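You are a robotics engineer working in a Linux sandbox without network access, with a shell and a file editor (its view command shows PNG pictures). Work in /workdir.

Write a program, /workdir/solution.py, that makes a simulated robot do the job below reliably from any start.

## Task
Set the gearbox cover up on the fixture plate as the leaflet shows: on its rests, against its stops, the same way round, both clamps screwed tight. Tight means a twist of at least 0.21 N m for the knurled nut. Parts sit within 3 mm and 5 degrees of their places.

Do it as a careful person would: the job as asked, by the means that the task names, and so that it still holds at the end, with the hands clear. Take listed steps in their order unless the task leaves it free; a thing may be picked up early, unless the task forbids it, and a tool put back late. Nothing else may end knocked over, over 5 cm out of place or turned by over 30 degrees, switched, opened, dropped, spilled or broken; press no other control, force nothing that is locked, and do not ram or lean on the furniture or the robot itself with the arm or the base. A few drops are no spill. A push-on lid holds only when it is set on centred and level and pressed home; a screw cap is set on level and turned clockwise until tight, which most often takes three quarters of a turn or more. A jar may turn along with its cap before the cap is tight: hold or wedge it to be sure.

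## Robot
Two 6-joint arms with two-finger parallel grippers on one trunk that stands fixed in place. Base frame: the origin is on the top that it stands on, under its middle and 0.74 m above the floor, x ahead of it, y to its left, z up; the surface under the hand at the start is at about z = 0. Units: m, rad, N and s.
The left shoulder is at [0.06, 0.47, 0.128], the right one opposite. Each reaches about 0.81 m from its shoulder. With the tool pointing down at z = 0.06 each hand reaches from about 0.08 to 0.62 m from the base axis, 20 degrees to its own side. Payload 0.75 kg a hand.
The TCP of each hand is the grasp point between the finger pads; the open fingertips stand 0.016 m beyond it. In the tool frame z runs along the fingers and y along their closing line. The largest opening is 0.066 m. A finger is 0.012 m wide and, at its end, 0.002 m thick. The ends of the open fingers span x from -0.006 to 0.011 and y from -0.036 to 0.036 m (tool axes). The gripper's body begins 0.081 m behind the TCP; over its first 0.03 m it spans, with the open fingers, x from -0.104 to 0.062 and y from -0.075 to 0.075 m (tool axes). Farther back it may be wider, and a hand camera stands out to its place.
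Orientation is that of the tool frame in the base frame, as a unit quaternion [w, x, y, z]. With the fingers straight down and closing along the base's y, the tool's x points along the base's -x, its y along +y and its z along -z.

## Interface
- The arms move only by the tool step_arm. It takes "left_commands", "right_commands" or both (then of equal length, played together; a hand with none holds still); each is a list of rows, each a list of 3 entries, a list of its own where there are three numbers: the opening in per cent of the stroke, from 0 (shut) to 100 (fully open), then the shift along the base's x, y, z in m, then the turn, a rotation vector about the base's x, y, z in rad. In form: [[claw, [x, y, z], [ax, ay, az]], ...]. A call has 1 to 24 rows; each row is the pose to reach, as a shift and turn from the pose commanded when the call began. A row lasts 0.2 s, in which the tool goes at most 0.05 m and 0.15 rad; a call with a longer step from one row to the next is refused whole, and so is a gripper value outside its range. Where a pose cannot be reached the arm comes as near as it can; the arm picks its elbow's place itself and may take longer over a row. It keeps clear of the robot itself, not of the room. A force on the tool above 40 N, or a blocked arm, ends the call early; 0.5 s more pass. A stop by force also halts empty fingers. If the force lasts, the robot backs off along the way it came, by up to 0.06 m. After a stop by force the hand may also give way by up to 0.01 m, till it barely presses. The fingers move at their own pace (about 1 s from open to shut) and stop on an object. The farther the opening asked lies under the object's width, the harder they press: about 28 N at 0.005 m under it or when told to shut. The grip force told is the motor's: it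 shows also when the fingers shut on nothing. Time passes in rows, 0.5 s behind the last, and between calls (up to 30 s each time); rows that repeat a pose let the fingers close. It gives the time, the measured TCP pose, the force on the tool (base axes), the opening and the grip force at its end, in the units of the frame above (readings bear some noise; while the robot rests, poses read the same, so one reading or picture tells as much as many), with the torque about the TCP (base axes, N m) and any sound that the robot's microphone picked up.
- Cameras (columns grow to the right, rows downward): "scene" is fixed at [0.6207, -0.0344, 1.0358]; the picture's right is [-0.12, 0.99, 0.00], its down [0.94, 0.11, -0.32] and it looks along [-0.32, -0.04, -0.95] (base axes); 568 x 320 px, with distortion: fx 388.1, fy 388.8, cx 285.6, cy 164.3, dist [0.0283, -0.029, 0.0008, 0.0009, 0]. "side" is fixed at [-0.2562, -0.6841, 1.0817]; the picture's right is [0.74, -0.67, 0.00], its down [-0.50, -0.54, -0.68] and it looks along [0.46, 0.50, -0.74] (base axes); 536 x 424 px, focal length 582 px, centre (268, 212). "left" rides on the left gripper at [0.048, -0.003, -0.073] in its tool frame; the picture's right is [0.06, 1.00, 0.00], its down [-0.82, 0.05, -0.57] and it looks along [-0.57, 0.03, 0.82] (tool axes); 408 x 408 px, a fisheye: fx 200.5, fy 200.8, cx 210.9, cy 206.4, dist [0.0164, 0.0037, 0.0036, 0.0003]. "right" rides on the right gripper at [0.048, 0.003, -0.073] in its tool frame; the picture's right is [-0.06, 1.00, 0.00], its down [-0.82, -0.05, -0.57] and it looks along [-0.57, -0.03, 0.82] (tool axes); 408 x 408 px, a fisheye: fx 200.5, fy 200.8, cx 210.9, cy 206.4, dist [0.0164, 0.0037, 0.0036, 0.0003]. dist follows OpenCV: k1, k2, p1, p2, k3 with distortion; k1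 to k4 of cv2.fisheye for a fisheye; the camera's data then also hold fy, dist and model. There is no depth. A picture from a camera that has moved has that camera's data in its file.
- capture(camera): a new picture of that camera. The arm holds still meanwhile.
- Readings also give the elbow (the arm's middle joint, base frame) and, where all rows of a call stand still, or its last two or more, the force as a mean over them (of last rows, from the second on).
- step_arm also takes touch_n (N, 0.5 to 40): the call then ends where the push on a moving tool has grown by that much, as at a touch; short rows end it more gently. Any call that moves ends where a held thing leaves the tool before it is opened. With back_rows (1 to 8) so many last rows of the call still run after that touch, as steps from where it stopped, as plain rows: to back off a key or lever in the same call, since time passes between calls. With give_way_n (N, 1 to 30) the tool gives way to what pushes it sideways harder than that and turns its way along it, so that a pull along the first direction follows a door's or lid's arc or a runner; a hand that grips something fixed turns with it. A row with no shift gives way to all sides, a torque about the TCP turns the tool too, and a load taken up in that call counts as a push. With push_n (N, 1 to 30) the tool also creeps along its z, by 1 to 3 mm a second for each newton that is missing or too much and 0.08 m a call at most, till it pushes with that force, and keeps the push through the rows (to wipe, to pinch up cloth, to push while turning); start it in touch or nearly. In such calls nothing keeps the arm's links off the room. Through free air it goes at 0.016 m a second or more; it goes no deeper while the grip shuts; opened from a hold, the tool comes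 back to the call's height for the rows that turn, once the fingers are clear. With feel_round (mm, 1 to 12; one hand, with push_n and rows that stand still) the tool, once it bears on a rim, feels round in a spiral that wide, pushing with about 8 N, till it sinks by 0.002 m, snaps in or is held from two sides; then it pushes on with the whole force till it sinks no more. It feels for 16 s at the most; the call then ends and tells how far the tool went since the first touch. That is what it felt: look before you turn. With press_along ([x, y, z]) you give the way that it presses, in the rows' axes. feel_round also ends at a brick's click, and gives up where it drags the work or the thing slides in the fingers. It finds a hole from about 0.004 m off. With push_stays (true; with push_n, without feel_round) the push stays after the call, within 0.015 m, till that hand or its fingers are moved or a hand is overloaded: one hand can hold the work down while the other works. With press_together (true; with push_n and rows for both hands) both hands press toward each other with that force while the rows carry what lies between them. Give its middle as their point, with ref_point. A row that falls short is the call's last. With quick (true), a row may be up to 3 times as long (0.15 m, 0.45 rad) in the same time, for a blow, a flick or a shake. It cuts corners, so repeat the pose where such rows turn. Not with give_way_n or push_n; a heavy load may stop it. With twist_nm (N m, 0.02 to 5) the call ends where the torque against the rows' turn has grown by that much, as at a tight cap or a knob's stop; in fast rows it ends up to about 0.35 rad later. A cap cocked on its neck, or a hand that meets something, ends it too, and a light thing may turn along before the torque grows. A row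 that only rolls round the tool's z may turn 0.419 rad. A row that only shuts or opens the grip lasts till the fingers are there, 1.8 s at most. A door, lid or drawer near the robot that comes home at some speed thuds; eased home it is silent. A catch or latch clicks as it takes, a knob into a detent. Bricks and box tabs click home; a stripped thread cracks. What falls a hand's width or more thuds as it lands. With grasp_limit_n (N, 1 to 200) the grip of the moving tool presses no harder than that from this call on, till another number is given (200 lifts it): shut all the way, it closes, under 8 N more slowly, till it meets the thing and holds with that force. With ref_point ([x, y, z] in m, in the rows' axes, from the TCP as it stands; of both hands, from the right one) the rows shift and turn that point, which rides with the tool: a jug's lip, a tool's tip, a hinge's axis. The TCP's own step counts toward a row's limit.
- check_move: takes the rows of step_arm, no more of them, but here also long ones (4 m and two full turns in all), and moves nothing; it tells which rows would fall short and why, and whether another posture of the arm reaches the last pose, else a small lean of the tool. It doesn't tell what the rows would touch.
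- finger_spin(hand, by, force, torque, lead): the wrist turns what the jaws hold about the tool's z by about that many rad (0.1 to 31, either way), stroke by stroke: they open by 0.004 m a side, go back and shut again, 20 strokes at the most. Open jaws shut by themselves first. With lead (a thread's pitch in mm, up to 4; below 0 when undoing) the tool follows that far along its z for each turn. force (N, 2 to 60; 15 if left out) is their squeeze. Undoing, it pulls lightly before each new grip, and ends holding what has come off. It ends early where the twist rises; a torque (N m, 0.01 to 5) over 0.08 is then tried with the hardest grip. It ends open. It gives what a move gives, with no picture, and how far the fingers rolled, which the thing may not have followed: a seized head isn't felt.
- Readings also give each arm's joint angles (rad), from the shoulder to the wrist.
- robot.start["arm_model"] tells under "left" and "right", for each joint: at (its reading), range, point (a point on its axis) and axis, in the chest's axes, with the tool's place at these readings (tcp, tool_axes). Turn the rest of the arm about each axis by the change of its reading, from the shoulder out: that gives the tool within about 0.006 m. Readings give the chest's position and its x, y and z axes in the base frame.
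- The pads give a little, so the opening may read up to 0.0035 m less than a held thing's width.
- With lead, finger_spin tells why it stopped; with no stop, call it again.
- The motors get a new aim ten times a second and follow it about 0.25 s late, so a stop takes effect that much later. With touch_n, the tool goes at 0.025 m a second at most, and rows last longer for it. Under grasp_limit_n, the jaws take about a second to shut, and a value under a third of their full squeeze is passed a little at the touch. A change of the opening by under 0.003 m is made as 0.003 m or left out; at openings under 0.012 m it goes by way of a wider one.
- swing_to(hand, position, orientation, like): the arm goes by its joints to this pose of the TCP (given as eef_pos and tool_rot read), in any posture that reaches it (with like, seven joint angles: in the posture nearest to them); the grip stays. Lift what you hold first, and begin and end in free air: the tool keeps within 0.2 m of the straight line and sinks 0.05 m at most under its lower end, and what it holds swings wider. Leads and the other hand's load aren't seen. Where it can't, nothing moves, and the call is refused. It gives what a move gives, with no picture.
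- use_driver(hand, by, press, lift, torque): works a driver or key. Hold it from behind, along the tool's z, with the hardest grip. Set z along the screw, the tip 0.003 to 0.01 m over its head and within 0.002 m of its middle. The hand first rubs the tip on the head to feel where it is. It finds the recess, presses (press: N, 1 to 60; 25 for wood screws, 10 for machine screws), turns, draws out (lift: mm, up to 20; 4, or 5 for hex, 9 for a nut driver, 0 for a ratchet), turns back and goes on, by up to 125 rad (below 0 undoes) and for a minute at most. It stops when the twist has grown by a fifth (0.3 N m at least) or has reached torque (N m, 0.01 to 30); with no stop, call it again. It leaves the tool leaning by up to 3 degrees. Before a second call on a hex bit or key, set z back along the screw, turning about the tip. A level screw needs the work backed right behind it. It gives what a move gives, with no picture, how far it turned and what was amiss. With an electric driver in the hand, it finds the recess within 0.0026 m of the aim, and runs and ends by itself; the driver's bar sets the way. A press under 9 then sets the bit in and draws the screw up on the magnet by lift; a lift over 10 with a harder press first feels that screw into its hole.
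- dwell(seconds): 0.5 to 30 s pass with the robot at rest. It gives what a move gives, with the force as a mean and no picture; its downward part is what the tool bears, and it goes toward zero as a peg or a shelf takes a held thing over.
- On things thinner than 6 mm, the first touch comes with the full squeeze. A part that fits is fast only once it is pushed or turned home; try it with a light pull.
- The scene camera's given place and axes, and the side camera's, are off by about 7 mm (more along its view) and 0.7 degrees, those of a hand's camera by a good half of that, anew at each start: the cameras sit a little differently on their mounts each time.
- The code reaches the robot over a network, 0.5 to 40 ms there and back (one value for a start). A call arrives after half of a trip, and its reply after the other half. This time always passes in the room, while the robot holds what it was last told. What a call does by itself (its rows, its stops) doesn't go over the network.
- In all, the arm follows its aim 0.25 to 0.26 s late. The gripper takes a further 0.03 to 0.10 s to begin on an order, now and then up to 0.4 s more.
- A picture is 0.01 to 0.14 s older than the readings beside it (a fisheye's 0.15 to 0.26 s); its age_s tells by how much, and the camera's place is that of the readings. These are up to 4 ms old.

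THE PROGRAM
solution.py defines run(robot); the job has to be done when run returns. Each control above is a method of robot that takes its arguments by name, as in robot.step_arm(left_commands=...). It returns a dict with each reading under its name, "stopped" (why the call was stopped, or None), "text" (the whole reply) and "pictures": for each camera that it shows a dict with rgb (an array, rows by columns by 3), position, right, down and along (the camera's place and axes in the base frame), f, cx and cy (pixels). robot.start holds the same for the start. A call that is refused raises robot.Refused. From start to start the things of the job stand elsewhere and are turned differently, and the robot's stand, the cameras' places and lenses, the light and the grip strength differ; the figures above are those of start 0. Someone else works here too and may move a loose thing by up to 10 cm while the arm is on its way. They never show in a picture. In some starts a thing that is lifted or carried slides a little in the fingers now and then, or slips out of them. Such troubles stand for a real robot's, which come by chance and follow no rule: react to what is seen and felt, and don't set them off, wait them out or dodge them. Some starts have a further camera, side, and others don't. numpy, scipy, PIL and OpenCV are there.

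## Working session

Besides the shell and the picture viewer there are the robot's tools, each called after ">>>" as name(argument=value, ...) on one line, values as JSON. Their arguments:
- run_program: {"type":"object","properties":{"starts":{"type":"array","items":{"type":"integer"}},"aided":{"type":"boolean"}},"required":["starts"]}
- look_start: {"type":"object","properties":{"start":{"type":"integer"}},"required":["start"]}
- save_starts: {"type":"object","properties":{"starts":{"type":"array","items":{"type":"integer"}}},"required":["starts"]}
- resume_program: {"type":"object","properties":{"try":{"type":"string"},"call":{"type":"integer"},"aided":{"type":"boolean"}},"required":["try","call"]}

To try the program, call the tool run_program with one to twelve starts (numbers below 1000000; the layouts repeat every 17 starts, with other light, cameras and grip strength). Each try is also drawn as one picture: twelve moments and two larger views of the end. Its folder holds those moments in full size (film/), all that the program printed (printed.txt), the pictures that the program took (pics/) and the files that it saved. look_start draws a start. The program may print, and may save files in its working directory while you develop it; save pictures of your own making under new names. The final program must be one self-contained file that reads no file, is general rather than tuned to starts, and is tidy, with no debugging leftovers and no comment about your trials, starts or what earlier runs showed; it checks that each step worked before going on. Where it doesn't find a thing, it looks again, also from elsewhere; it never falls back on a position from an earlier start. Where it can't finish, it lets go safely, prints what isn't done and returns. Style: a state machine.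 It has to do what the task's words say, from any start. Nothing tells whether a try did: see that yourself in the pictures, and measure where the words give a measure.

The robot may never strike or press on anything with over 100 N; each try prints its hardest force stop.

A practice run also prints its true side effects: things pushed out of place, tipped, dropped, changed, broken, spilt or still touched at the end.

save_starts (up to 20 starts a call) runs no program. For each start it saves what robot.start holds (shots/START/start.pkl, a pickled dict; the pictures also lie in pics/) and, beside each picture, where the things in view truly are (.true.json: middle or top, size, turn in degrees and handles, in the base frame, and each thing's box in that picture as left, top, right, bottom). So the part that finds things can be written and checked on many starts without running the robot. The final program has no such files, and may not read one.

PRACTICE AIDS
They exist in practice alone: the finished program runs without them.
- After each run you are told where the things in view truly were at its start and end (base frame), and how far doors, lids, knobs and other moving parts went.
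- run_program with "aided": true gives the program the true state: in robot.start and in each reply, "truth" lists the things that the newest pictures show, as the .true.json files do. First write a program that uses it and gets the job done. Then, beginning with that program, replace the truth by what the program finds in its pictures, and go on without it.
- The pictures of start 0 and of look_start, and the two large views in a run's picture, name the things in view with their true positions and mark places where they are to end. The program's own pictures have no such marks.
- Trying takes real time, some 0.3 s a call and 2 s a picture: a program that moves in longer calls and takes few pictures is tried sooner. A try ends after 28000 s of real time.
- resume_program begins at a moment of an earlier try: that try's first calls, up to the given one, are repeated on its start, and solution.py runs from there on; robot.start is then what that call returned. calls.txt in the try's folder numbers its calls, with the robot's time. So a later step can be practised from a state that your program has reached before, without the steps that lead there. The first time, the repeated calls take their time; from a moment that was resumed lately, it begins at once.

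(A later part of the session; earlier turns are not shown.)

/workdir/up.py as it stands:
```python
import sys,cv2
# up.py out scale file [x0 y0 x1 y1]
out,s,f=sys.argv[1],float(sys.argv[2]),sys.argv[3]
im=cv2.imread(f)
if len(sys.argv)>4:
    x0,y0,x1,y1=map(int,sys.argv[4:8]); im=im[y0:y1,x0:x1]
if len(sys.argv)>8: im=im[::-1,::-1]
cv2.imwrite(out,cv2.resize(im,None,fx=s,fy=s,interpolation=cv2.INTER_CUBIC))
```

View /workdir/v/g0.png

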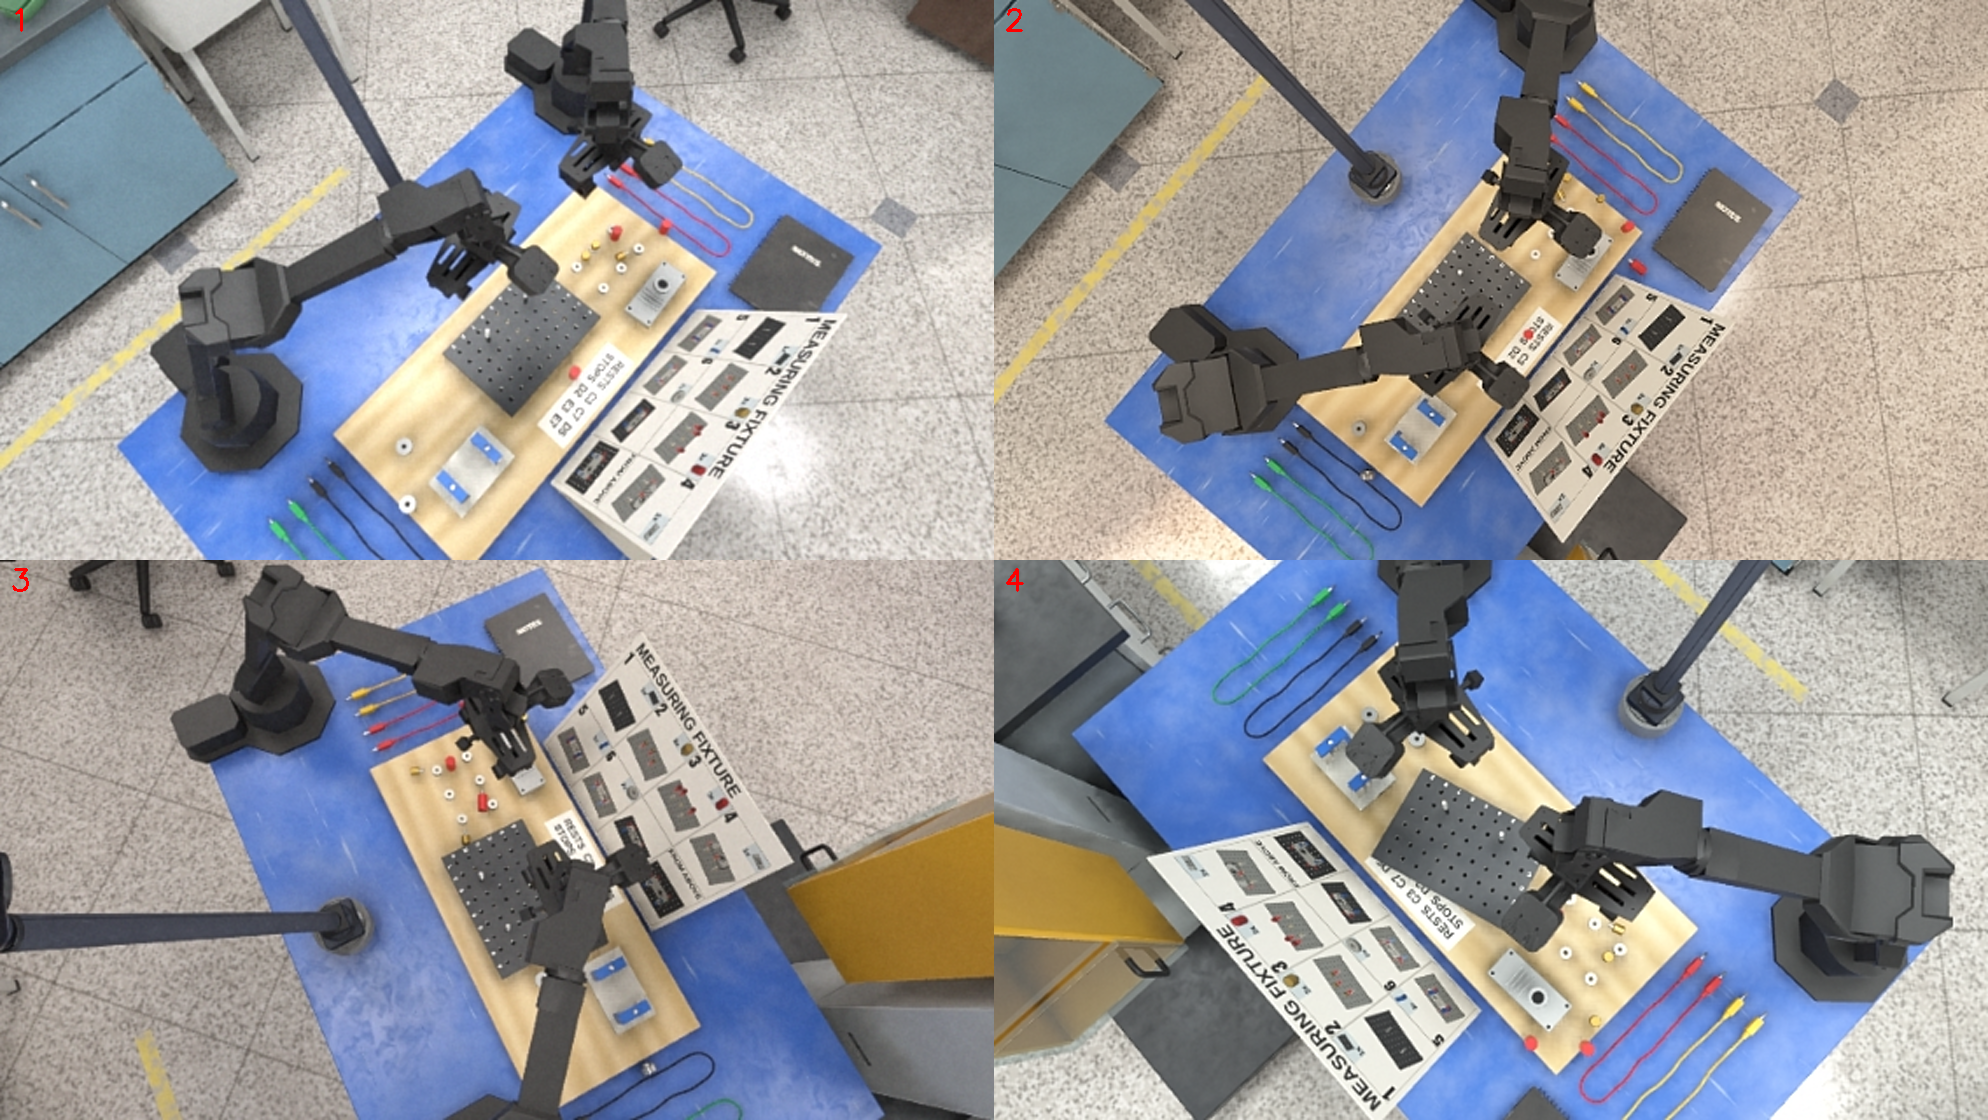

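View /workdir/v/g1.png

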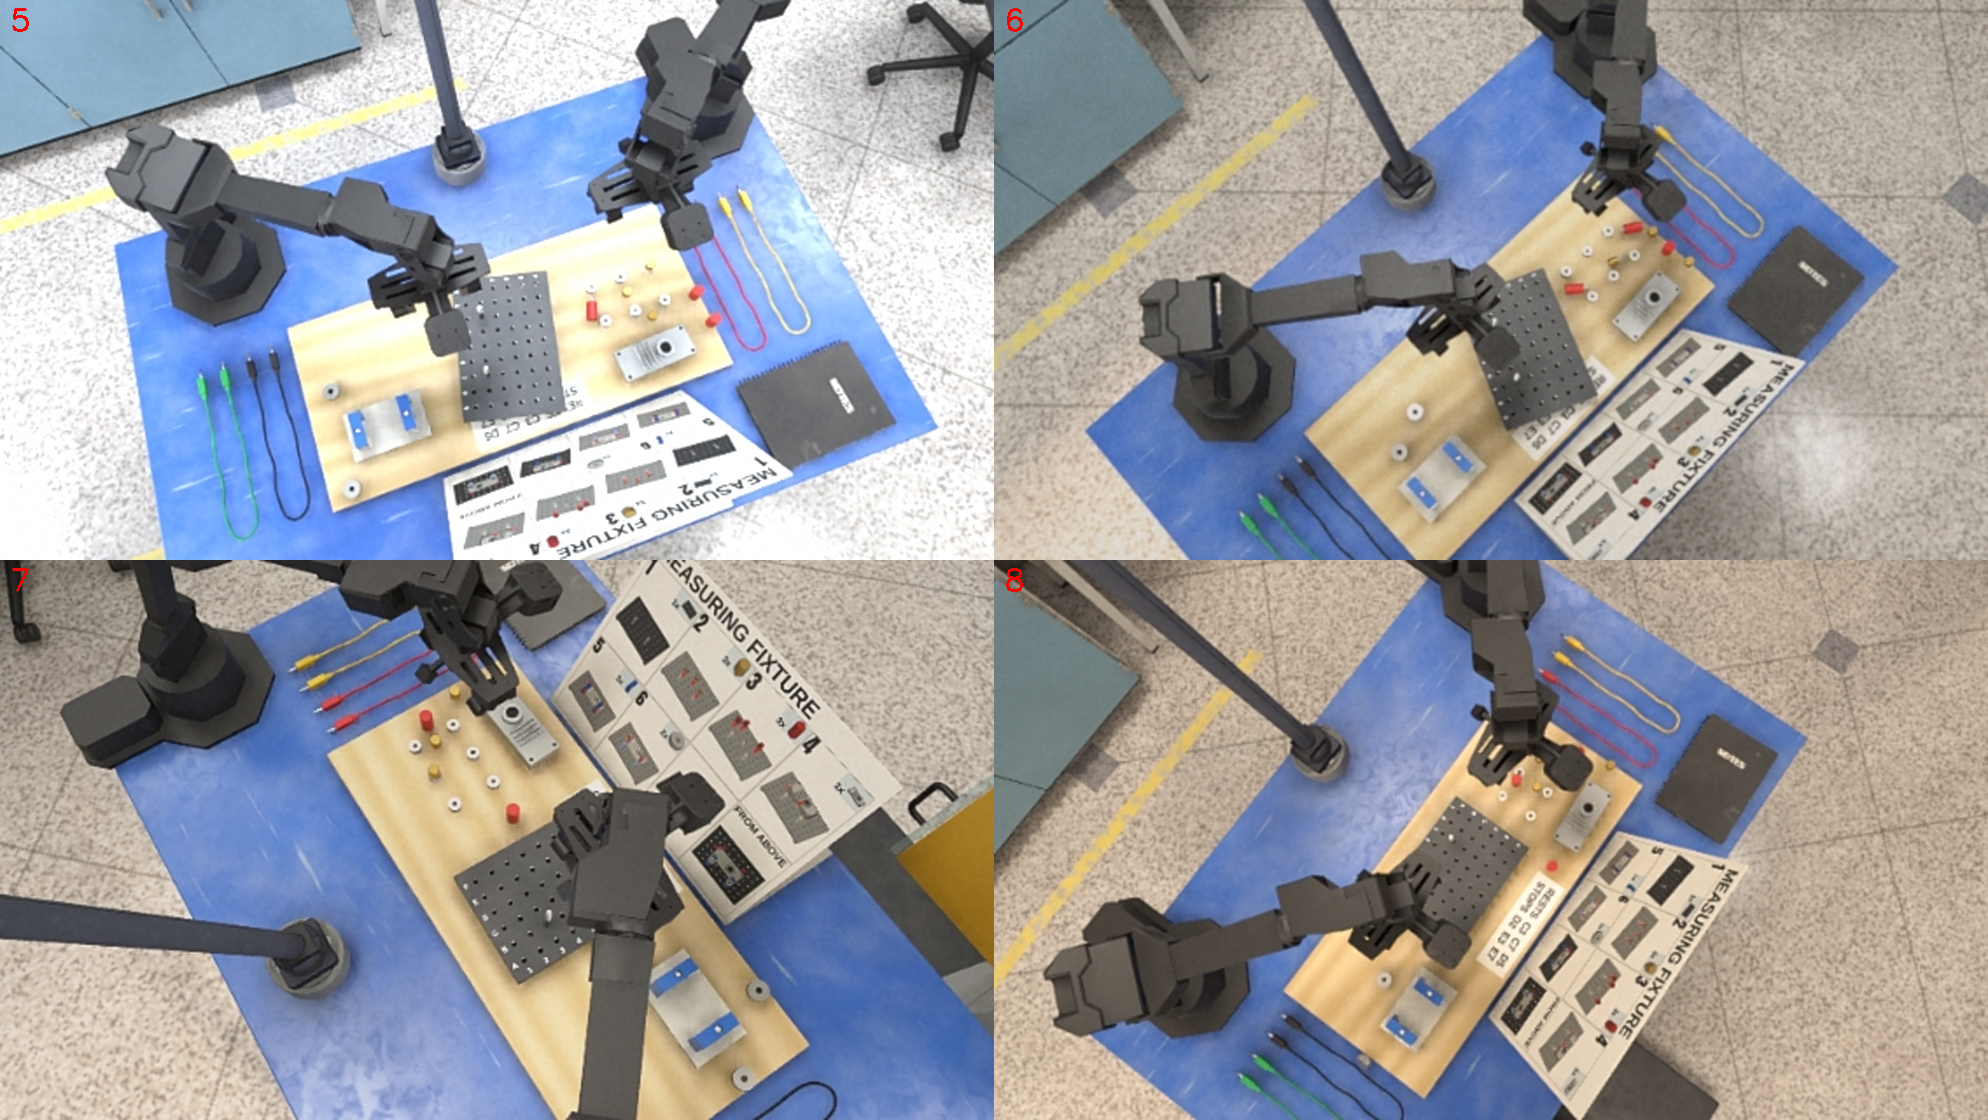

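View /workdir/v/g2.png

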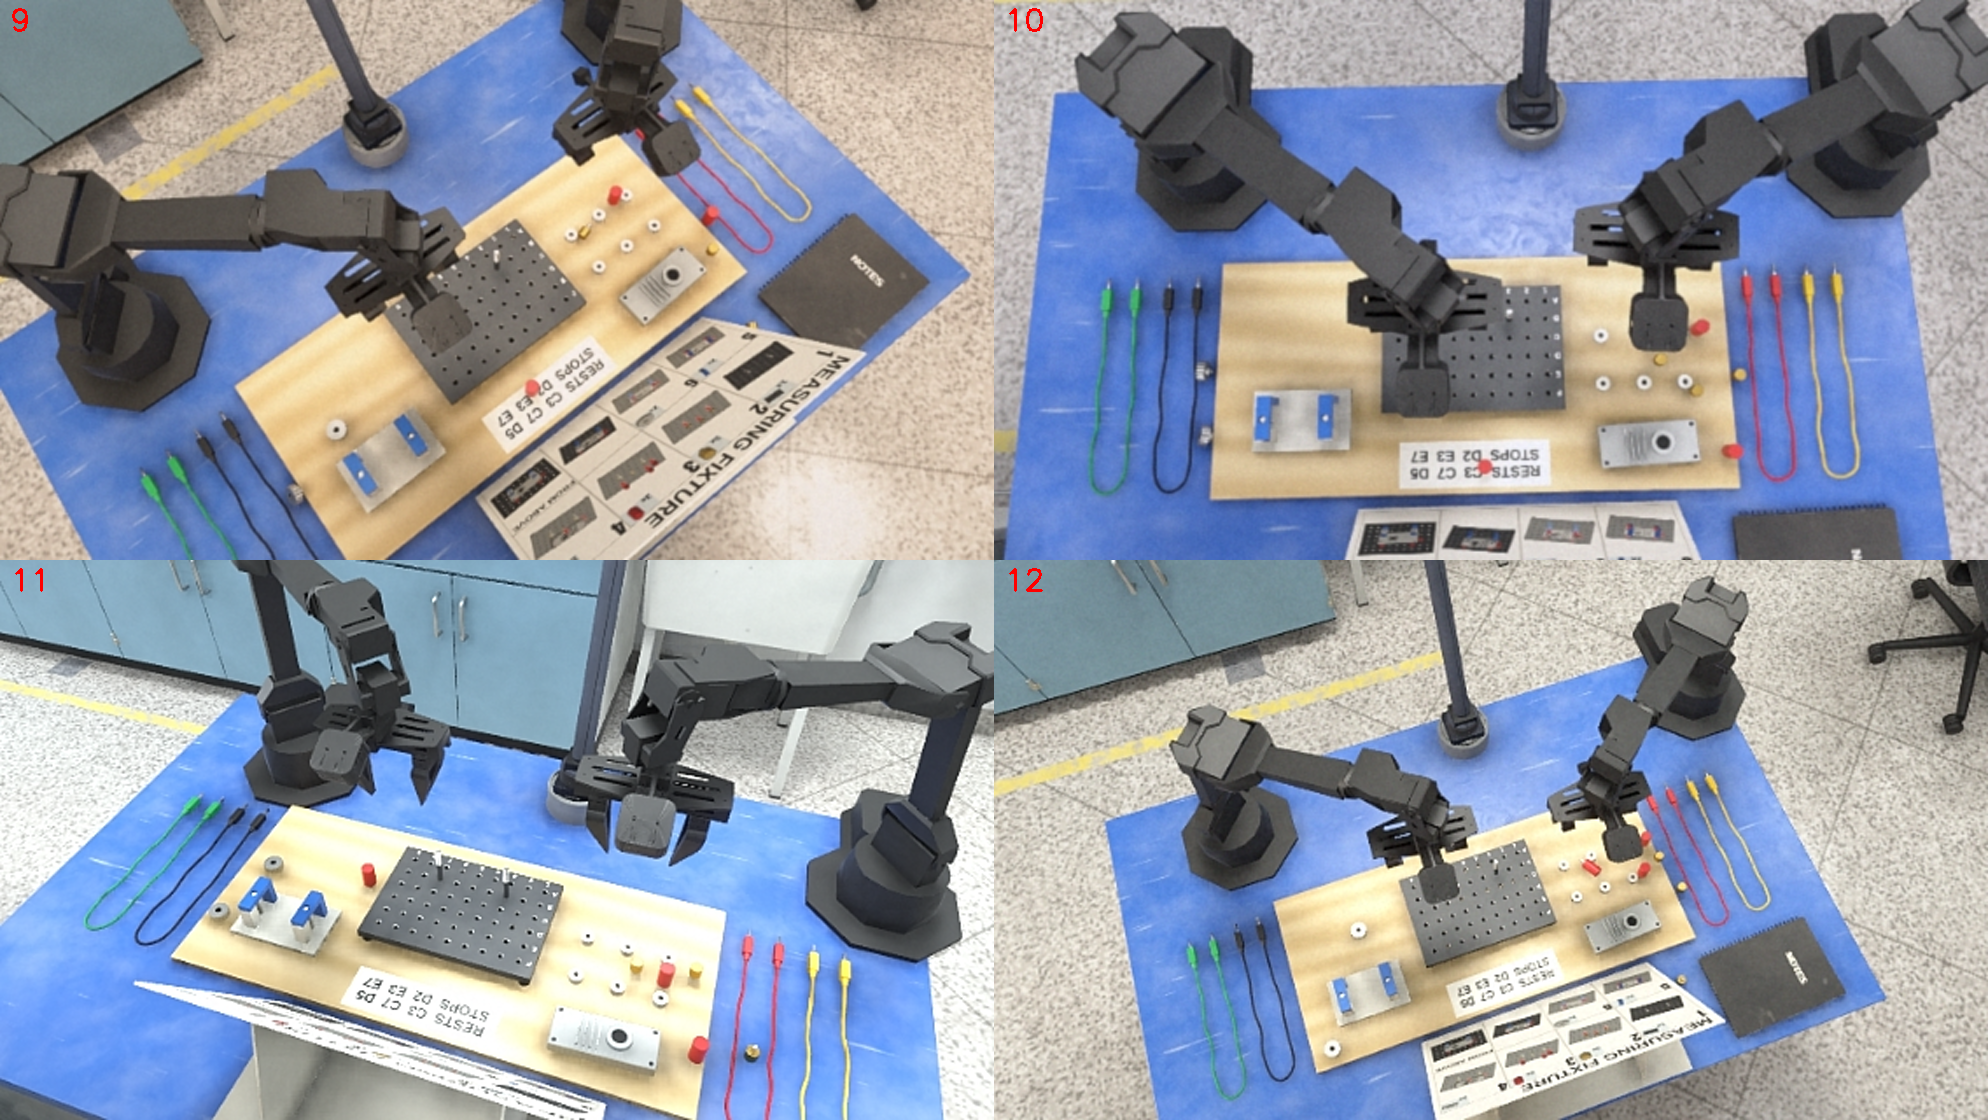

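View /workdir/v/g3.png

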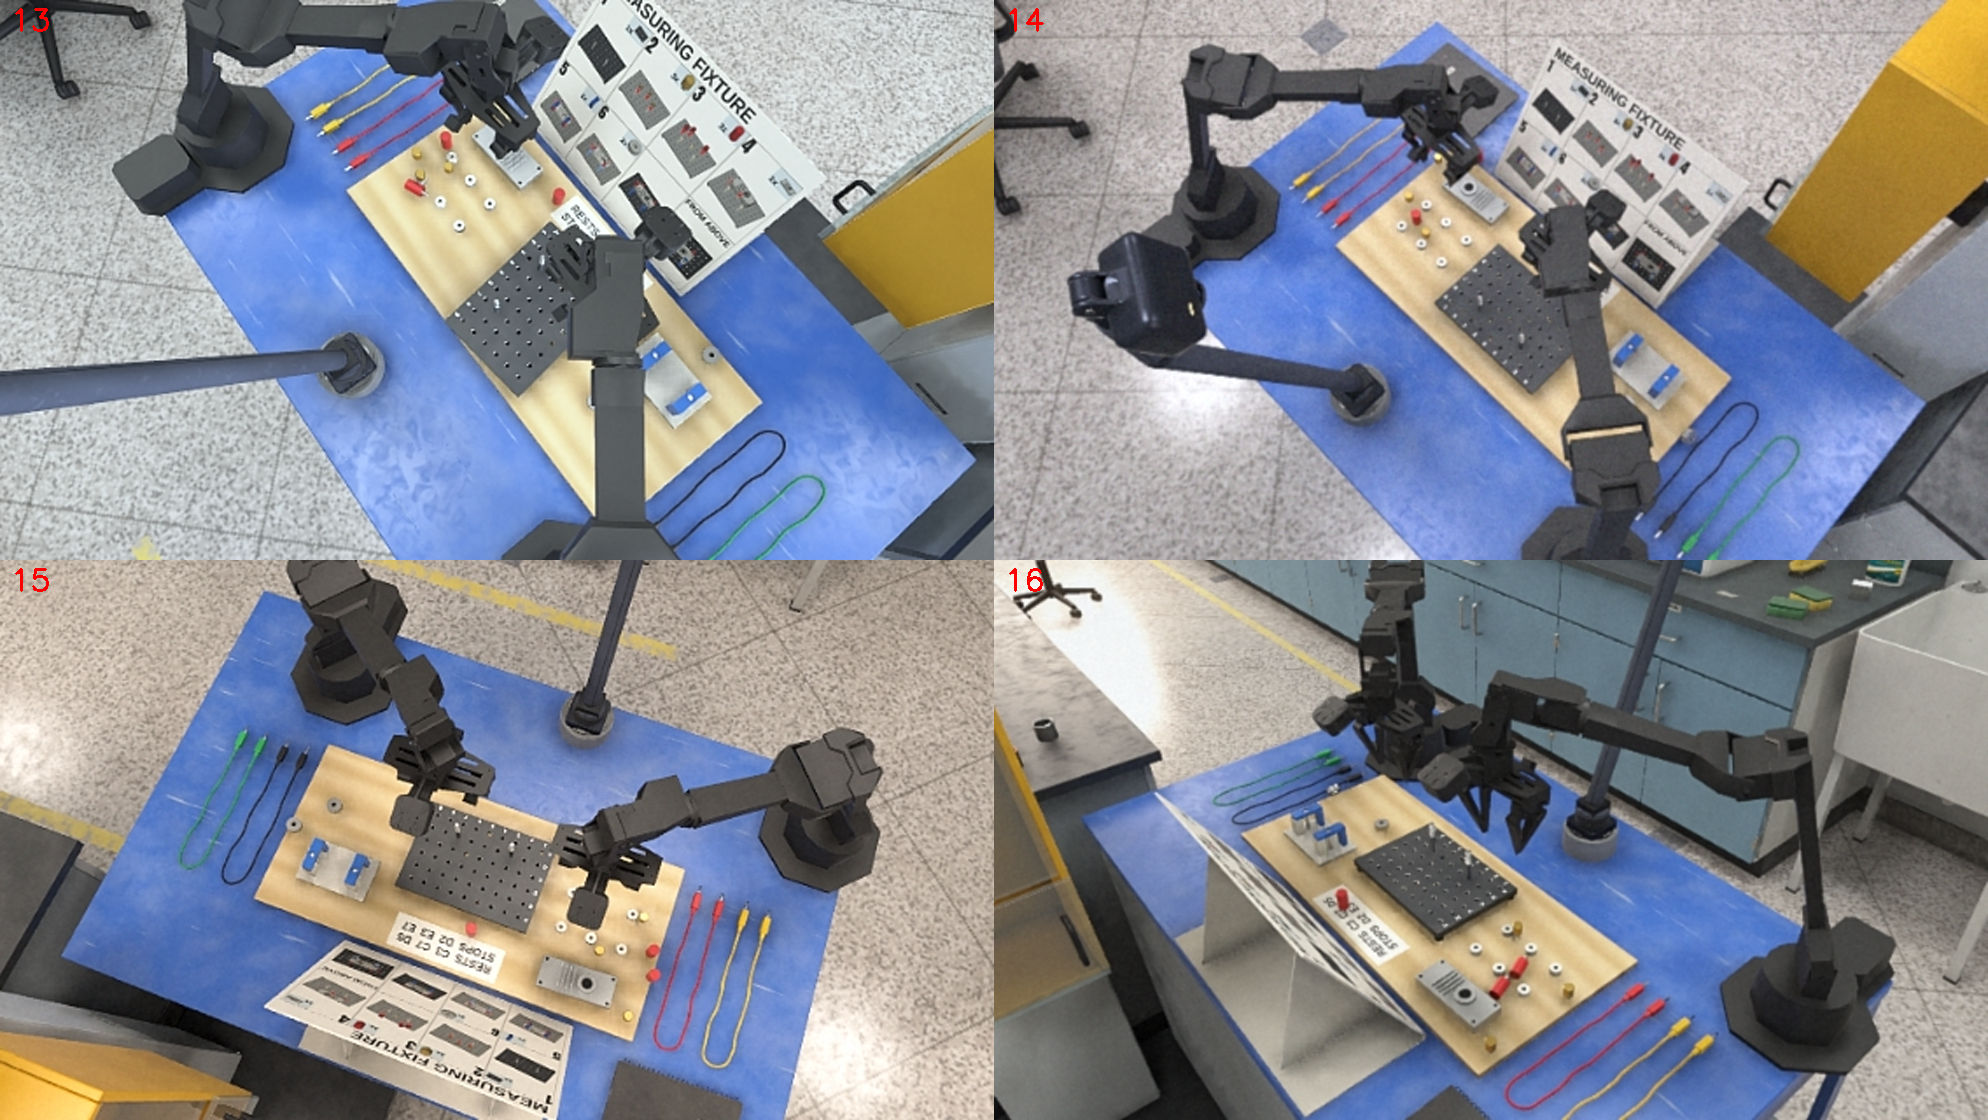

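>>> look_start(start=11)

```text
clock: 0.0
left_eef_pos: [0.328, 0.1348, 0.2555]
left_tool_rot: [-0.003, 0.001, 1.0, 0.004]
left_contact_force: [-0.8, 0.6, -0.6]
left_moment: [0.01, -0.01, -0.03]
left_width: 0.066
left_gripper_force: 0.0
left_joint angles: [0.897, 0.265, 0.0, 1.126, 0.0, 1.761, 0.894]
left_elbow: [0.1451, 0.3642, 0.4021]
right_eef_pos: [0.3089, -0.1739, 0.2357]
right_tool_rot: [-0.003, -0.001, 1.0, -0.004]
right_contact_force: [0.1, -0.6, -1.3]
right_moment: [0.01, -0.02, 0.04]
right_width: 0.066
right_gripper_force: 0.1
right_joint angles: [0.873, 0.099, 0.0, 1.422, 0.0, 1.628, 0.869]
right_elbow: [0.117, -0.402, 0.421]
chest position: [-0.0, 0.0001, 0.1282]
chest axes: [[1.0, 0.0, 0.0], [0.0, 1.0, 0.0], [0.0, 0.0, 1.0]]
pictures: runs/002_start11/pics/000_scene.png, runs/002_start11/pics/000_right.png, runs/002_start11/pics/000_left.png, runs/002_start11/pics/000_side.png
```

```bash
cd /workdir; python3 up.py v/a.png 2.5 runs/002_start11/pics/000_scene.png; python3 - <<'E'
import pickle,numpy as np
for s in range(17):
    d=pickle.load(open(f'shots/{s}/start.pkl','rb'))
    p=d['pictures']
    print(s,list(p),np.round(d['left_eef_pos'],2),np.round(d['right_eef_pos'],2),'scene',np.round(p['scene']['position'],2),p['scene']['f'],p['left']['f'],p['right']['f'],p['left']['cx'],p['left']['cy'],p['left']['rgb'].shape,d['left_elbow'])
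E
```

```text
0 ['scene', 'right', 'left', 'side'] [0.33 0.12 0.23] [ 0.32 -0.16  0.24] scene [ 0.62 -0.03  1.04] 388.1 200.5 200.5 210.9 206.4 (408, 408, 3) [0.1491, 0.357, 0.3979]
1 ['scene', 'right', 'left', 'side'] [0.31 0.17 0.27] [ 0.28 -0.08  0.28] scene [ 0.53 -0.28  0.99] 317.8 200.5 200.5 210.9 206.4 (408, 408, 3) [0.1199, 0.3989, 0.42]
2 ['scene', 'right', 'left', 'side'] [0.28 0.08 0.29] [ 0.33 -0.13  0.26] scene [ 0.34 -0.08  1.05] 301.6 200.5 200.5 210.9 206.4 (408, 408, 3) [0.1431, 0.3231, 0.383]
3 ['scene', 'right', 'left', 'side'] [0.34 0.09 0.23] [ 0.32 -0.16  0.23] scene [ 0.17 -0.23  1.05] 327.3 200.5 200.5 210.9 206.4 (408, 408, 3) [0.169, 0.324, 0.3741]
4 ['scene', 'right', 'left', 'side'] [0.33 0.12 0.28] [ 0.33 -0.12  0.27] scene [0.48 0.13 1.  ] 351.9 200.5 200.5 210.9 206.4 (408, 408, 3) [0.1592, 0.3439, 0.3891]
5 ['scene', 'right', 'left', 'side'] [0.31 0.17 0.28] [ 0.33 -0.13  0.24] scene [ 0.6  -0.11  1.03] 350.0 200.5 200.5 210.9 206.4 (408, 408, 3) [0.121, 0.397, 0.4191]
6 ['scene', 'right', 'left', 'side'] [0.31 0.16 0.24] [ 0.31 -0.16  0.24] scene [ 0.55 -0.28  1.33] 435.0 200.5 200.5 210.9 206.4 (408, 408, 3) [0.1241, 0.3929, 0.4171]
7 ['scene', 'right', 'left', 'side'] [0.33 0.12 0.24] [ 0.31 -0.17  0.24] scene [ 0.09 -0.32  1.  ] 434.4 200.5 200.5 210.9 206.4 (408, 408, 3) [0.149, 0.3571, 0.398]
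8 ['scene', 'right', 'left', 'side'] [0.32 0.15 0.26] [ 0.33 -0.12  0.23] scene [ 0.44 -0.06  1.05] 313.9 200.5 200.5 210.9 206.4 (408, 408, 3) [0.136, 0.377, 0.4091]
9 ['scene', 'right', 'left', 'side'] [0.31 0.16 0.23] [ 0.33 -0.14  0.23] scene [ 0.6  -0.21  1.  ] 401.1 200.5 200.5 210.9 206.4 (408, 408, 3) [0.125, 0.3919, 0.4171]
10 ['scene', 'right', 'left', 'side'] [0.28 0.09 0.28] [ 0.33 -0.13  0.23] scene [ 0.48 -0.05  1.05] 432.2 200.5 200.5 210.9 206.4 (408, 408, 3) [0.136, 0.3358, 0.392]
11 ['scene', 'right', 'left', 'side'] [0.33 0.13 0.26] [ 0.31 -0.17  0.24] scene [0.88 0.15 0.79] 408.8 200.5 200.5 210.9 206.4 (408, 408, 3) [0.1451, 0.3642, 0.4021]
12 ['scene', 'right', 'left', 'side'] [0.34 0.11 0.23] [ 0.32 -0.15  0.28] scene [ 0.75 -0.2   1.34] 435.0 200.5 200.5 210.9 206.4 (408, 408, 3) [0.1591, 0.3401, 0.387]
13 ['scene', 'right', 'left', 'side'] [0.34 0.09 0.26] [ 0.31 -0.18  0.24] scene [ 0.1  -0.26  1.01] 350.8 200.5 200.5 210.9 206.4 (408, 408, 3) [0.174, 0.3171, 0.3682]
14 ['scene', 'right', 'left', 'side'] [0.33 0.13 0.23] [ 0.32 -0.16  0.23] scene [-0.1  -0.42  1.31] 435.0 200.5 200.5 210.9 206.4 (408, 408, 3) [0.1491, 0.3569, 0.398]
15 ['scene', 'right', 'left', 'side'] [0.34 0.11 0.23] [ 0.32 -0.15  0.28] scene [0.7  0.07 1.33] 435.0 200.5 200.5 210.9 206.4 (408, 408, 3) [0.1599, 0.3379, 0.3849]
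16 ['scene', 'right', 'left', 'side'] [0.33 0.13 0.26] [ 0.32 -0.15  0.24] scene [0.85 0.73 0.86] 435.0 200.5 200.5 210.9 206.4 (408, 408, 3) [0.1501, 0.3571, 0.3981]
```

View /workdir/v/a.png

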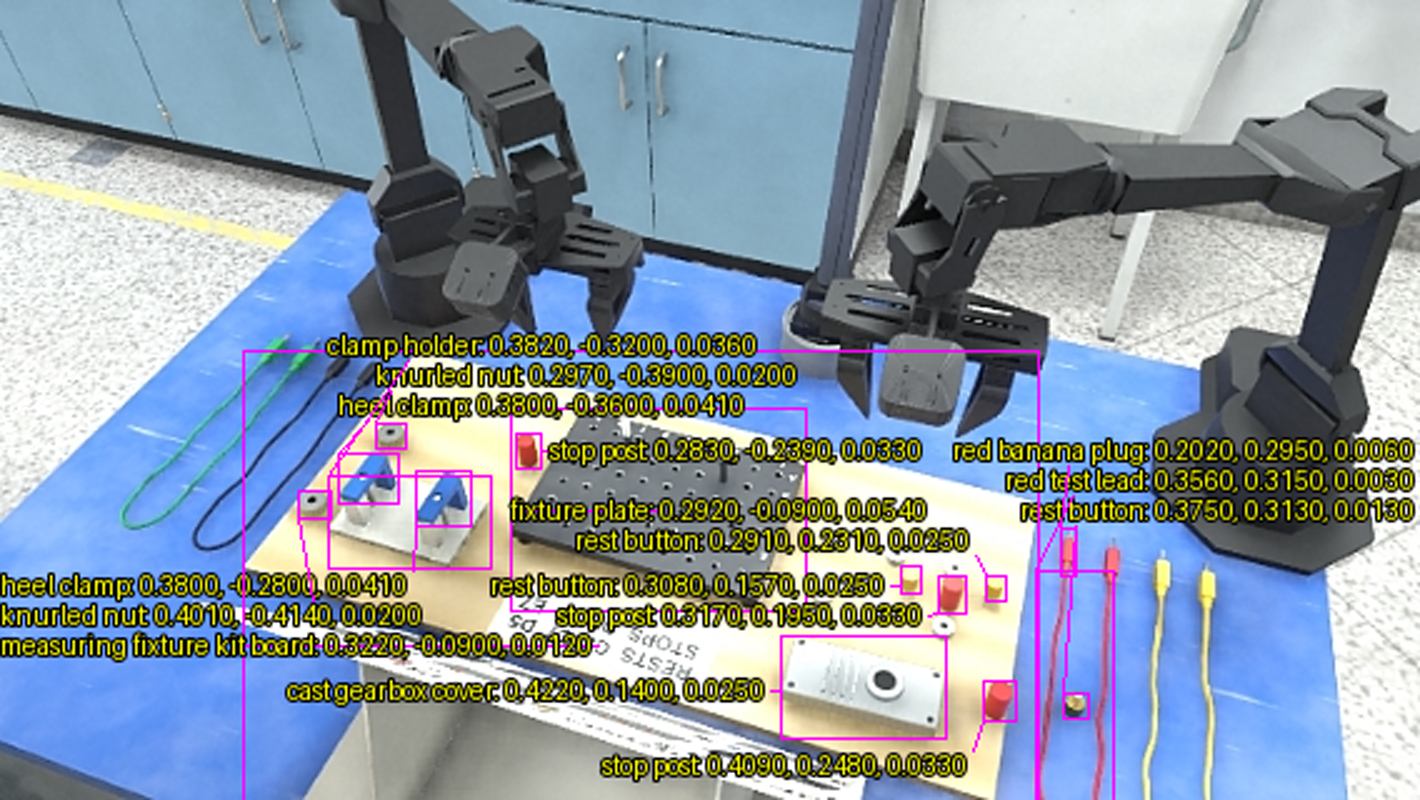

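```bash
cd /workdir; mkdir -p dev; cat > dev/xlib.py <<'E'
import numpy as np, pickle, time, os, cv2
from scipy.spatial.transform import Rotation as Rot
np.set_printoptions(precision=4,suppress=True,linewidth=160)
def qR(q): return Rot.from_quat([q[1],q[2],q[3],q[0]]).as_matrix()
def rv(v): return Rot.from_rotvec(v).as_matrix()
DOWN=np.diag([-1.,1,-1])
def ori(yaw=0,pitch=0,roll=0):
    "pitch>0: fingers point forward (away from camera side)"
    return rv([0,0,np.radians(yaw)])@rv([0,-np.radians(pitch),0])@rv([np.radians(roll),0,0])@DOWN
class X:
    def __init__(s,robot):
        s.r=robot; s.last=robot.start; s.g={'left':100,'right':100}; s.log=[]
    def pose(s,h): return np.array(s.last[h+'_eef_pos']),qR(s.last[h+'_tool_rot'])
    def call(s,name,**k):
        t=time.time(); r=getattr(s.r,name)(**k)
        if 'left_eef_pos' in r: s.last=r
        return r
    def rel(s,h,d=(0,0,0),w=(0,0,0),g=None,step=0.03,rstep=0.12,hold=0,**k):
        if g is not None: s.g[h]=g
        d=np.array(d,float);w=np.array(w,float)
        n=int(max(1,np.ceil(np.linalg.norm(d)/step),np.ceil(np.linalg.norm(w)/rstep)))
        parts=int(np.ceil(n/(24-hold))); n=int(np.ceil(n/parts))
        for p in range(parts):
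            rows=[[s.g[h],list(d/parts*(i+1)/n),list(w/parts*(i+1)/n)] for i in range(n)]
            rows+= [rows[-1]]*hold
            r=s.call('step_arm',**{h+'_commands':rows},**k)
            if r['stopped']: print('STOP',r['stopped']); break
        return r
    def go(s,h,p,R=None,it=1,**k):
        for i in range(it):
            p0,R0=s.pose(h)
            w=np.zeros(3) if R is None else Rot.from_matrix(R@R0.T).as_rotvec()
            r=s.rel(h,np.array(p)-p0,w,**k)
        return r
    def snap(s,cam,tag):
        r=s.call('capture',camera=cam)
        p=r['pictures'][cam]
        d={k:v for k,v in s.last.items() if k not in('pictures','text')}
        d['pic']=dict(p); d['cam']=cam; d['tag']=tag; d['truth']=r.get('truth')
        s.log.append(d); return p
    def save(s,name='log.pkl'): pickle.dump(s.log,open(name,'wb'))
E
cat dev/xlib.py > solution.py; cat >> solution.py <<'E'
def run(robot):
    print(os.getcwd(),os.listdir('.'),os.path.exists('/workdir/dev'),[m for m in dir(robot) if not m.startswith('_')])
    x=X(robot)
    print(robot.start.keys())
    t=time.time()
    r=x.rel('left',[0,0.15,0])
    print(time.time()-t,r.keys(),r['pictures'].keys()); print(r['text']); print(r.get('truth'))
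    t=time.time()
    r=x.call('capture',camera='right')
    print(time.time()-t,r.keys(),r['pictures'].keys()); print(r['text'])
    r=x.call('check_move',right_commands=[[100,[0,0,0.1],[0,0,0]],[100,[0,0,0.1],[0,-1.5,0]],[100,[0.5,0,0.1],[0,-1.5,0]]]); print(r)
    # leaflet
    x.go('right',[0.40,-0.20,0.14],ori(0,0),it=2); x.snap('right','a')
    x.go('right',[0.50,-0.20,0.14],ori(0,25),it=2); x.snap('right','leaf1')
    x.go('right',[0.54,-0.20,0.09],ori(0,35),it=2); x.snap('right','leaf2')
    x.go('right',[0.54,-0.10,0.09],ori(0,35),it=2); x.snap('right','leaf3')
    x.go('right',[0.54,0.0,0.09],ori(0,35),it=2); x.snap('right','leaf4')
    x.go('right',[0.45,-0.15,0.16],ori(0,10),it=1)
    x.go('right',[0.43,-0.28,0.15],ori(0,0),it=2)
    x.go('right',[0.43,-0.28,0.09],ori(0,0),it=2); x.snap('right','clamp')
    x.go('right',[0.43,-0.28,0.095],ori(0,-30),it=2); x.snap('right','clamp')
    x.go('right',[0.43,-0.28,0.095],ori(90,0),it=2); x.snap('right','clamp')
    x.go('right',[0.43,-0.30,0.085],ori(90,30),it=2); x.snap('right','clamp')
    x.go('right',[0.43,-0.30,0.15],ori(0,0),it=1)
    x.go('right',[0.36,-0.454,0.15],ori(0,0),it=1)
    x.go('right',[0.36,-0.454,0.06],ori(0,0),it=2); x.snap('right','nut')
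    x.go('right',[0.36,-0.454,0.06],ori(80,0),it=2); x.snap('right','nut')
    x.go('right',[0.36,-0.454,0.15],ori(0,0),it=1)
    x.go('right',[0.31,-0.14,0.15],ori(0,0),it=1)
    x.go('right',[0.31,-0.14,0.12],ori(0,0),it=2); x.snap('right','stud')
    x.go('right',[0.25,-0.14,0.10],ori(0,35),it=2); x.snap('right','stud')
    x.go('right',[0.31,-0.14,0.15],ori(0,0),it=1)
    x.go('left',[0.422,0.331,0.12],ori(0,0),it=1)
    x.go('left',[0.422,0.331,0.05],ori(0,0),it=2); x.snap('left','rest')
    x.go('left',[0.422,0.331,0.12],ori(0,0),it=1)
    x.go('left',[0.47,0.14,0.12],ori(0,0),it=2); x.snap('left','cover')
    x.go('left',[0.47,0.14,0.085],ori(0,0),it=2); x.snap('left','cover')
    x.go('left',[0.47,0.14,0.085],ori(-80,20),it=2); x.snap('left','cover')
    x.go('left',[0.47,0.14,0.12],ori(0,0),it=1)
    x.go('left',[0.376,0.24,0.12],ori(0,0),it=1)
    x.go('left',[0.356,0.24,0.06],ori(0,35),it=2); x.snap('left','rest')
    x.go('left',[0.376,0.24,0.15],ori(0,0),it=1)
    x.save()
E
```

```text
(no output)
```

>>> run_program(starts=[0], aided=true)

```text
start 0: the program ran to its end; ended at 70 s after 70 calls; force stops 0; side effects: none; picture: runs/003_start0/film.png
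truly, at the start (base frame, m): fixture plate middle [0.342, -0.09, 0.054], turned -90.0 degrees; rest button middle [0.327, 0.085, 0.026], turned -90.0 degrees; rest button middle [0.422, 0.331, 0.008], turned 5.0 degrees; rest button middle [0.376, 0.24, 0.025], turned -126.0 degrees; stop post middle [0.473, -0.146, 0.033], turned 104.0 degrees; stop post middle [0.415, 0.164, 0.033], turned -68.0 degrees; stop post middle [0.564, 0.188, 0.009], turned 89.0 degrees; cast gearbox cover middle [0.472, 0.14, 0.025], turned 93.0 degrees; heel clamp middle [0.43, -0.28, 0.041], turned -90.0 degrees; heel clamp middle [0.43, -0.36, 0.041], turned -90.0 degrees; knurled nut middle [0.501, -0.34, 0.02], turned 93.0 degrees; knurled nut middle [0.359, -0.454, 0.013], turned 177.0 degrees; measuring fixture kit board middle [0.372, -0.09, 0.012], turned -90.0 degrees; clamp holder middle [0.432, -0.32, 0.036], turned -90.0 degrees; red banana plug middle [0.252, 0.295, 0.006], turned -90.0 degrees; red test lead middle [0.406, 0.316, 0.003]
truly, at the end (base frame, m): fixture plate middle [0.342, -0.09, 0.054], turned -90.0 degrees; rest button middle [0.327, 0.085, 0.026], turned -90.0 degrees; rest button middle [0.422, 0.331, 0.008], turned 5.0 degrees; rest button middle [0.376, 0.24, 0.025], turned -126.0 degrees; stop post middle [0.473, -0.146, 0.033], turned 104.0 degrees; stop post middle [0.415, 0.164, 0.033], turned -68.0 degrees; stop post middle [0.564, 0.188, 0.009], turned 89.0 degrees; cast gearbox cover middle [0.472, 0.14, 0.025], turned 93.0 degrees; heel clamp middle [0.43, -0.28, 0.041], turned -90.0 degrees; heel clamp middle [0.43, -0.36, 0.041], turned -90.0 degrees; knurled nut middle [0.501, -0.34, 0.02], turned 93.0 degrees; knurled nut middle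 [0.359, -0.454, 0.013], turned 177.0 degrees; red test lead middle [0.406, 0.316, 0.003]; measuring fixture kit board middle [0.372, -0.09, 0.012], turned -90.0 degrees; red banana plug middle [0.252, 0.295, 0.006], turned -90.0 degrees; red banana plug middle [0.252, 0.335, 0.006], turned -90.0 degrees
: 'row 3 (row 3: the arm is stretched; short by 0.089 m and 0.0 rad; no clear posture reaches the last pose from here)', 'truth': [{'name': 'fixture plate', 'centre': [0.342, -0.09, 0.054], 'size': [0.244, 0.168, 0.083], 'yaw': -90.0, 'tilt': 0, 'foot_top_z': [0.012, 0.095]}, {'name': 'rest button', 'centre': [0.327, 0.085, 0.026], 'size': [0.016, 0.016, 0.026], 'yaw': -90.0, 'tilt': 0, 'foot_top_z': [0.013, 0.039]}, {'name': 'rest button', 'centre': [0.422, 0.331, 0.008], 'size': [0.016, 0.016, 0.026], 'yaw': 5.0, 'tilt': 90, 'foot_top_z': [-0.002, 0.017]}, {'name': 'rest button', 'centre': [0.376, 0.24, 0.025], 'size': [0.016, 0.016, 0.026], 'yaw': -126.0, 'tilt': 0, 'foot_top_z': [0.012, 0.038]}, {'name': 'stop post', 'centre': [0.473, -0.146, 0.033], 'size': [0.019, 0.019, 0.042], 'yaw': 104.0, 'tilt': 0, 'foot_top_z': [0.012, 0.054]}, {'name': 'stop post', 'centre': [0.415, 0.164, 0.033], 'size': [0.019, 0.019, 0.042], 'yaw': -68.0, 'tilt': 0, 'foot_top_z': [0.012, 0.054]}, {'name': 'stop post', 'centre': [0.564, 0.188, 0.009], 'size': [0.019, 0.019, 0.042], 'yaw': 89.0, 'tilt': 90, 'foot_top_z': [-0.002, 0.021]}, {'name': 'cast gearbox cover', 'centre': [0.472, 0.14, 0.025], 'size': [0.13, 0.055, 0.026], 'yaw': 93.0, 'tilt': 0, 'foot_top_z': [0.012, 0.038]}, {'name': 'heel clamp', 'centre': [0.43, -0.28, 0.041], 'size': [0.018, 0.056, 0.042], 'yaw': -90.0, 'tilt': 0, 'foot_top_z': [0.02, 0.062]}, {'name': 'heel clamp', 'centre': [0.43, -0.36, 0.041], 'size': [0.018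, 0.056, 0.042], 'yaw': -90.0, 'tilt': 0, 'foot_top_z': [0.02, 0.062]}, {'name': 'knurled nut', 'centre': [0.501, -0.34, 0.02], 'size': [0.028, 0.028, 0.015], 'yaw': 93.0, 'tilt': 0, 'foot_top_z': [0.012, 0.027]}, {'name': 'knurled nut', 'centre': [0.359, -0.454, 0.013], 'size': [0.028, 0.028, 0.015], 'yaw': 177.0, 'tilt': 90, 'foot_top_z': [-0.005, 0.031]}, {'name': 'red banana plug', 'centre': [0.252, 0.295, 0.006], 'size': [0.012, 0.012, 0.046], 'yaw': -90.0, 'tilt': 90, 'foot_top_z': [0.0, 0.012]}, {'name': 'red test lead', 'centre': [0.406, 0.316, 0.003], 'corners': [[0.517, 0.3, 0.002], [0.517, 0.33, 0.002], [0.283, 0.335, 0.006], [0.283, 0.295, 0.006]], 'top_z': 0.006}, {'name': 'red banana plug', 'centre': [0.252, 0.335, 0.006], 'size': [0.012, 0.012, 0.046], 'yaw': -90.0, 'tilt': 90, 'foot_top_z': [0.0, 0.012]}, {'name': 'measuring fixture kit board', 'centre': [0.372, -0.09, 0.012], 'size': [0.7, 0.32, 0.023], 'yaw': -90.0, 'tilt': 0, 'foot_top_z': [0.0, 0.023]}], 'pictures': {}}
```

```bash
cd /workdir; ls runs/003_start0 runs/003_start0/pics | head -60; cut -c1-1200 runs/003_start0/printed.txt | head -60; head -12 runs/003_start0/calls.txt | cut -c1-250
```

```text
runs/003_start0:
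calls.txt
film
film.png
log.pkl
pics
printed.txt
solution.py

runs/003_start0/pics:
000_left.json
000_left.png
000_right.json
000_right.png
000_scene.json
000_scene.png
000_side.json
000_side.png
002_right.json
002_right.png
006_right.json
006_right.png
010_right.json
010_right.png
013_right.json
013_right.png
016_right.json
016_right.png
020_right.json
020_right.png
027_right.json
027_right.png
030_right.json
030_right.png
034_right.json
034_right.png
037_right.json
037_right.png
043_right.json
043_right.png
047_right.json
047_right.png
053_right.json
053_right.png
056_right.json
056_right.png
062_left.json
062_left.png
067_left.json
067_left.png
070_left.json
070_left.png
074_left.json
074_left.png
080_left.json
080_left.png
/workdir/runs/003_start0 ['.link', 'solution.py', 'printed.txt', 'pics'] True ['Refused', 'start']
dict_keys(['stopped', 'text', 'clock', 'left_eef_pos', 'left_tool_rot', 'left_contact_force', 'left_moment', 'left_width', 'left_gripper_force', 'left_joint angles', 'left_elbow', 'right_eef_pos', 'right_tool_rot', 'right_contact_force', 'right_moment', 'right_width', 'right_gripper_force', 'right_joint angles', 'right_elbow', 'chest position', 'chest axes', 'truth', 'pictures', 'arm_model'])
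1.1146495342254639 dict_keys(['stopped', 'text', 'clock', 'left_eef_pos', 'left_tool_rot', 'left_contact_force', 'left_moment', 'left_width', 'left_gripper_force', 'left_joint angles', 'left_elbow', 'right_eef_pos', 'right_tool_rot', 'right_contact_force', 'right_moment', 'right_width', 'right_gripper_force', 'right_joint angles', 'right_elbow', "left joints allow a turn about the tool's z of", 'chest position', 'chest axes', 'truth', 'pictures']) dict_keys([])
clock: 1.6
left_eef_pos: [0.3326, 0.2717, 0.2332]
left_tool_rot: [-0.012, 0.001, 1.0, 0.008]
left_contact_force: [8.3, -6.6, 5.1]
left_moment: [0.19, 0.19, 0.02]
left_width: 0.0661
left_gripper_force: 0.0
left_joint angles: [0.627, -0.056, 0.0, 1.62, 0.002, 1.606, 0.625]
left_elbow: [0.0949, 0.445, 0.4309]
right_eef_pos: [0.318, -0.1568, 0.2353]
right_tool_rot: [-0.003, -0.001, 1.0, -0.003]
right_contact_force: [1.7, 1.9, 1.1]
right_moment: [-0.17, 0.1, -0.01]
right_width: 0.0661
right_gripper_force: 0.2
right_joint angles: [0.881, 0.166, 0.0, 1.337, 0.002, 1.648, 0.88]
right_elbow: [0.129, -0.3871, 0.4142]
left joints allow a turn about the tool's z of: [3.665, -2.443]
chest position: [0.0001, -0.0001, 0.1282]
chest axes: [[1.0, 0.0, 0.0], [0.0, 1.0, 0.0], [0.0, 0.0, 1.0]]
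[{'name': 'fixture plate', 'centre': [0.342, -0.09, 0.054], 'size': [0.244, 0.168, 0.083], 'yaw': -90.0, 'tilt': 0, 'foot_top_z': [0.012, 0.095]}, {'name': 'rest button', 'centre': [0.327, 0.085, 0.026], 'size': [0.016, 0.016, 0.026], 'yaw': -90.0, 'tilt': 0, 'foot_top_z': [0.013, 0.039]}, {'name': 'rest button', 'centre': [0.422, 0.331, 0.008], 'size': [0.016, 0.016, 0.026], 'yaw': 5.0, 'tilt': 90, 'foot_top_z': [-0.002, 0.017]}, {'name': 'rest button', 'centre': [0.376, 0.24, 0.025], 'size': [0.016, 0.016, 0.026], 'yaw': -126.0, 'tilt': 0, 'foot_top_z': [0.012, 0.038]}, {'name': 'stop post', 'centre': [0.473, -0.146, 0.033], 'size': [0.019, 0.019, 0.042], 'yaw': 104.0, 'tilt': 0, 'foot_top_z': [0.012, 0.054]}, {'name': 'stop post', 'centre': [0.415, 0.164, 0.033], 'size': [0.019, 0.019, 0.042], 'yaw': -68.0, 'tilt': 0, 'foot_top_z': [0.012, 0.054]}, {'name': 'stop post', 'centre': [0.564, 0.188, 0.009], 'size': [0.019, 0.019, 0.042], 'yaw': 89.0, 'tilt': 90, 'foot_top_z': [-0.002, 0.021]}, {'name': 'cast gearbox cover', 'centre': [0.472, 0.14, 0.025], 'size': [0.13, 0.055, 0.026], 'yaw': 93.0, 'tilt': 0, 'foot_top_z': [0.012, 0.038]}, {'name': 'heel clamp', 'centre': [0.43, -0.28
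0.7313899993896484 dict_keys(['stopped', 'text', 'taken', 'truth', 'pictures']) dict_keys(['right'])
taken
{'stopped': None, 'text': 'right hand would fall short: row 3 (row 3: the arm is stretched; short by 0.089 m and 0.0 rad; no clear posture reaches the last pose from here)', 'right hand would fall short': 'row 3 (row 3: the arm is stretched; short by 0.089 m and 0.0 rad; no clear posture reaches the last pose from here)', 'truth': [{'name': 'fixture plate', 'centre': [0.342, -0.09, 0.054], 'size': [0.244, 0.168, 0.083], 'yaw': -90.0, 'tilt': 0, 'foot_top_z': [0.012, 0.095]}, {'name': 'rest button', 'centre': [0.327, 0.085, 0.026], 'size': [0.016, 0.016, 0.026], 'yaw': -90.0, 'tilt': 0, 'foot_top_z': [0.013, 0.039]}, {'name': 'rest button', 'centre': [0.422, 0.331, 0.008], 'size': [0.016, 0.016, 0.026], 'yaw': 5.0, 'tilt': 90, 'foot_top_z': [-0.002, 0.017]}, {'name': 'rest button', 'centre': [0.376, 0.24, 0.025], 'size': [0.016, 0.016, 0.026], 'yaw': -126.0, 'tilt': 0, 'foot_top_z': [0.012, 0.038]}, {'name': 'stop post', 'centre': [0.473, -0.146, 0.033], 'size': [0.019, 0.019, 0.042], 'yaw': 104.0, 'tilt': 0, 'foot_top_z': [0.012, 0.054]}, {'name': 'stop post', 'centre': [0.415, 0.164, 0.033], 'size': [0.019, 0.019, 0.042], 'yaw': -68.0, 'tilt': 0, 'foot_top_z': [0.012, 0.054]}, {'n
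1 1.6 s step_arm
2 1.6 s capture
3 1.6 s check_move
4 3.1 s step_arm
5 3.8 s step_arm
6 3.8 s capture
7 5.1 s step_arm
8 5.8 s step_arm
9 5.8 s capture
10 7.2 s step_arm
11 7.9 s step_arm
12 7.9 s capture
```

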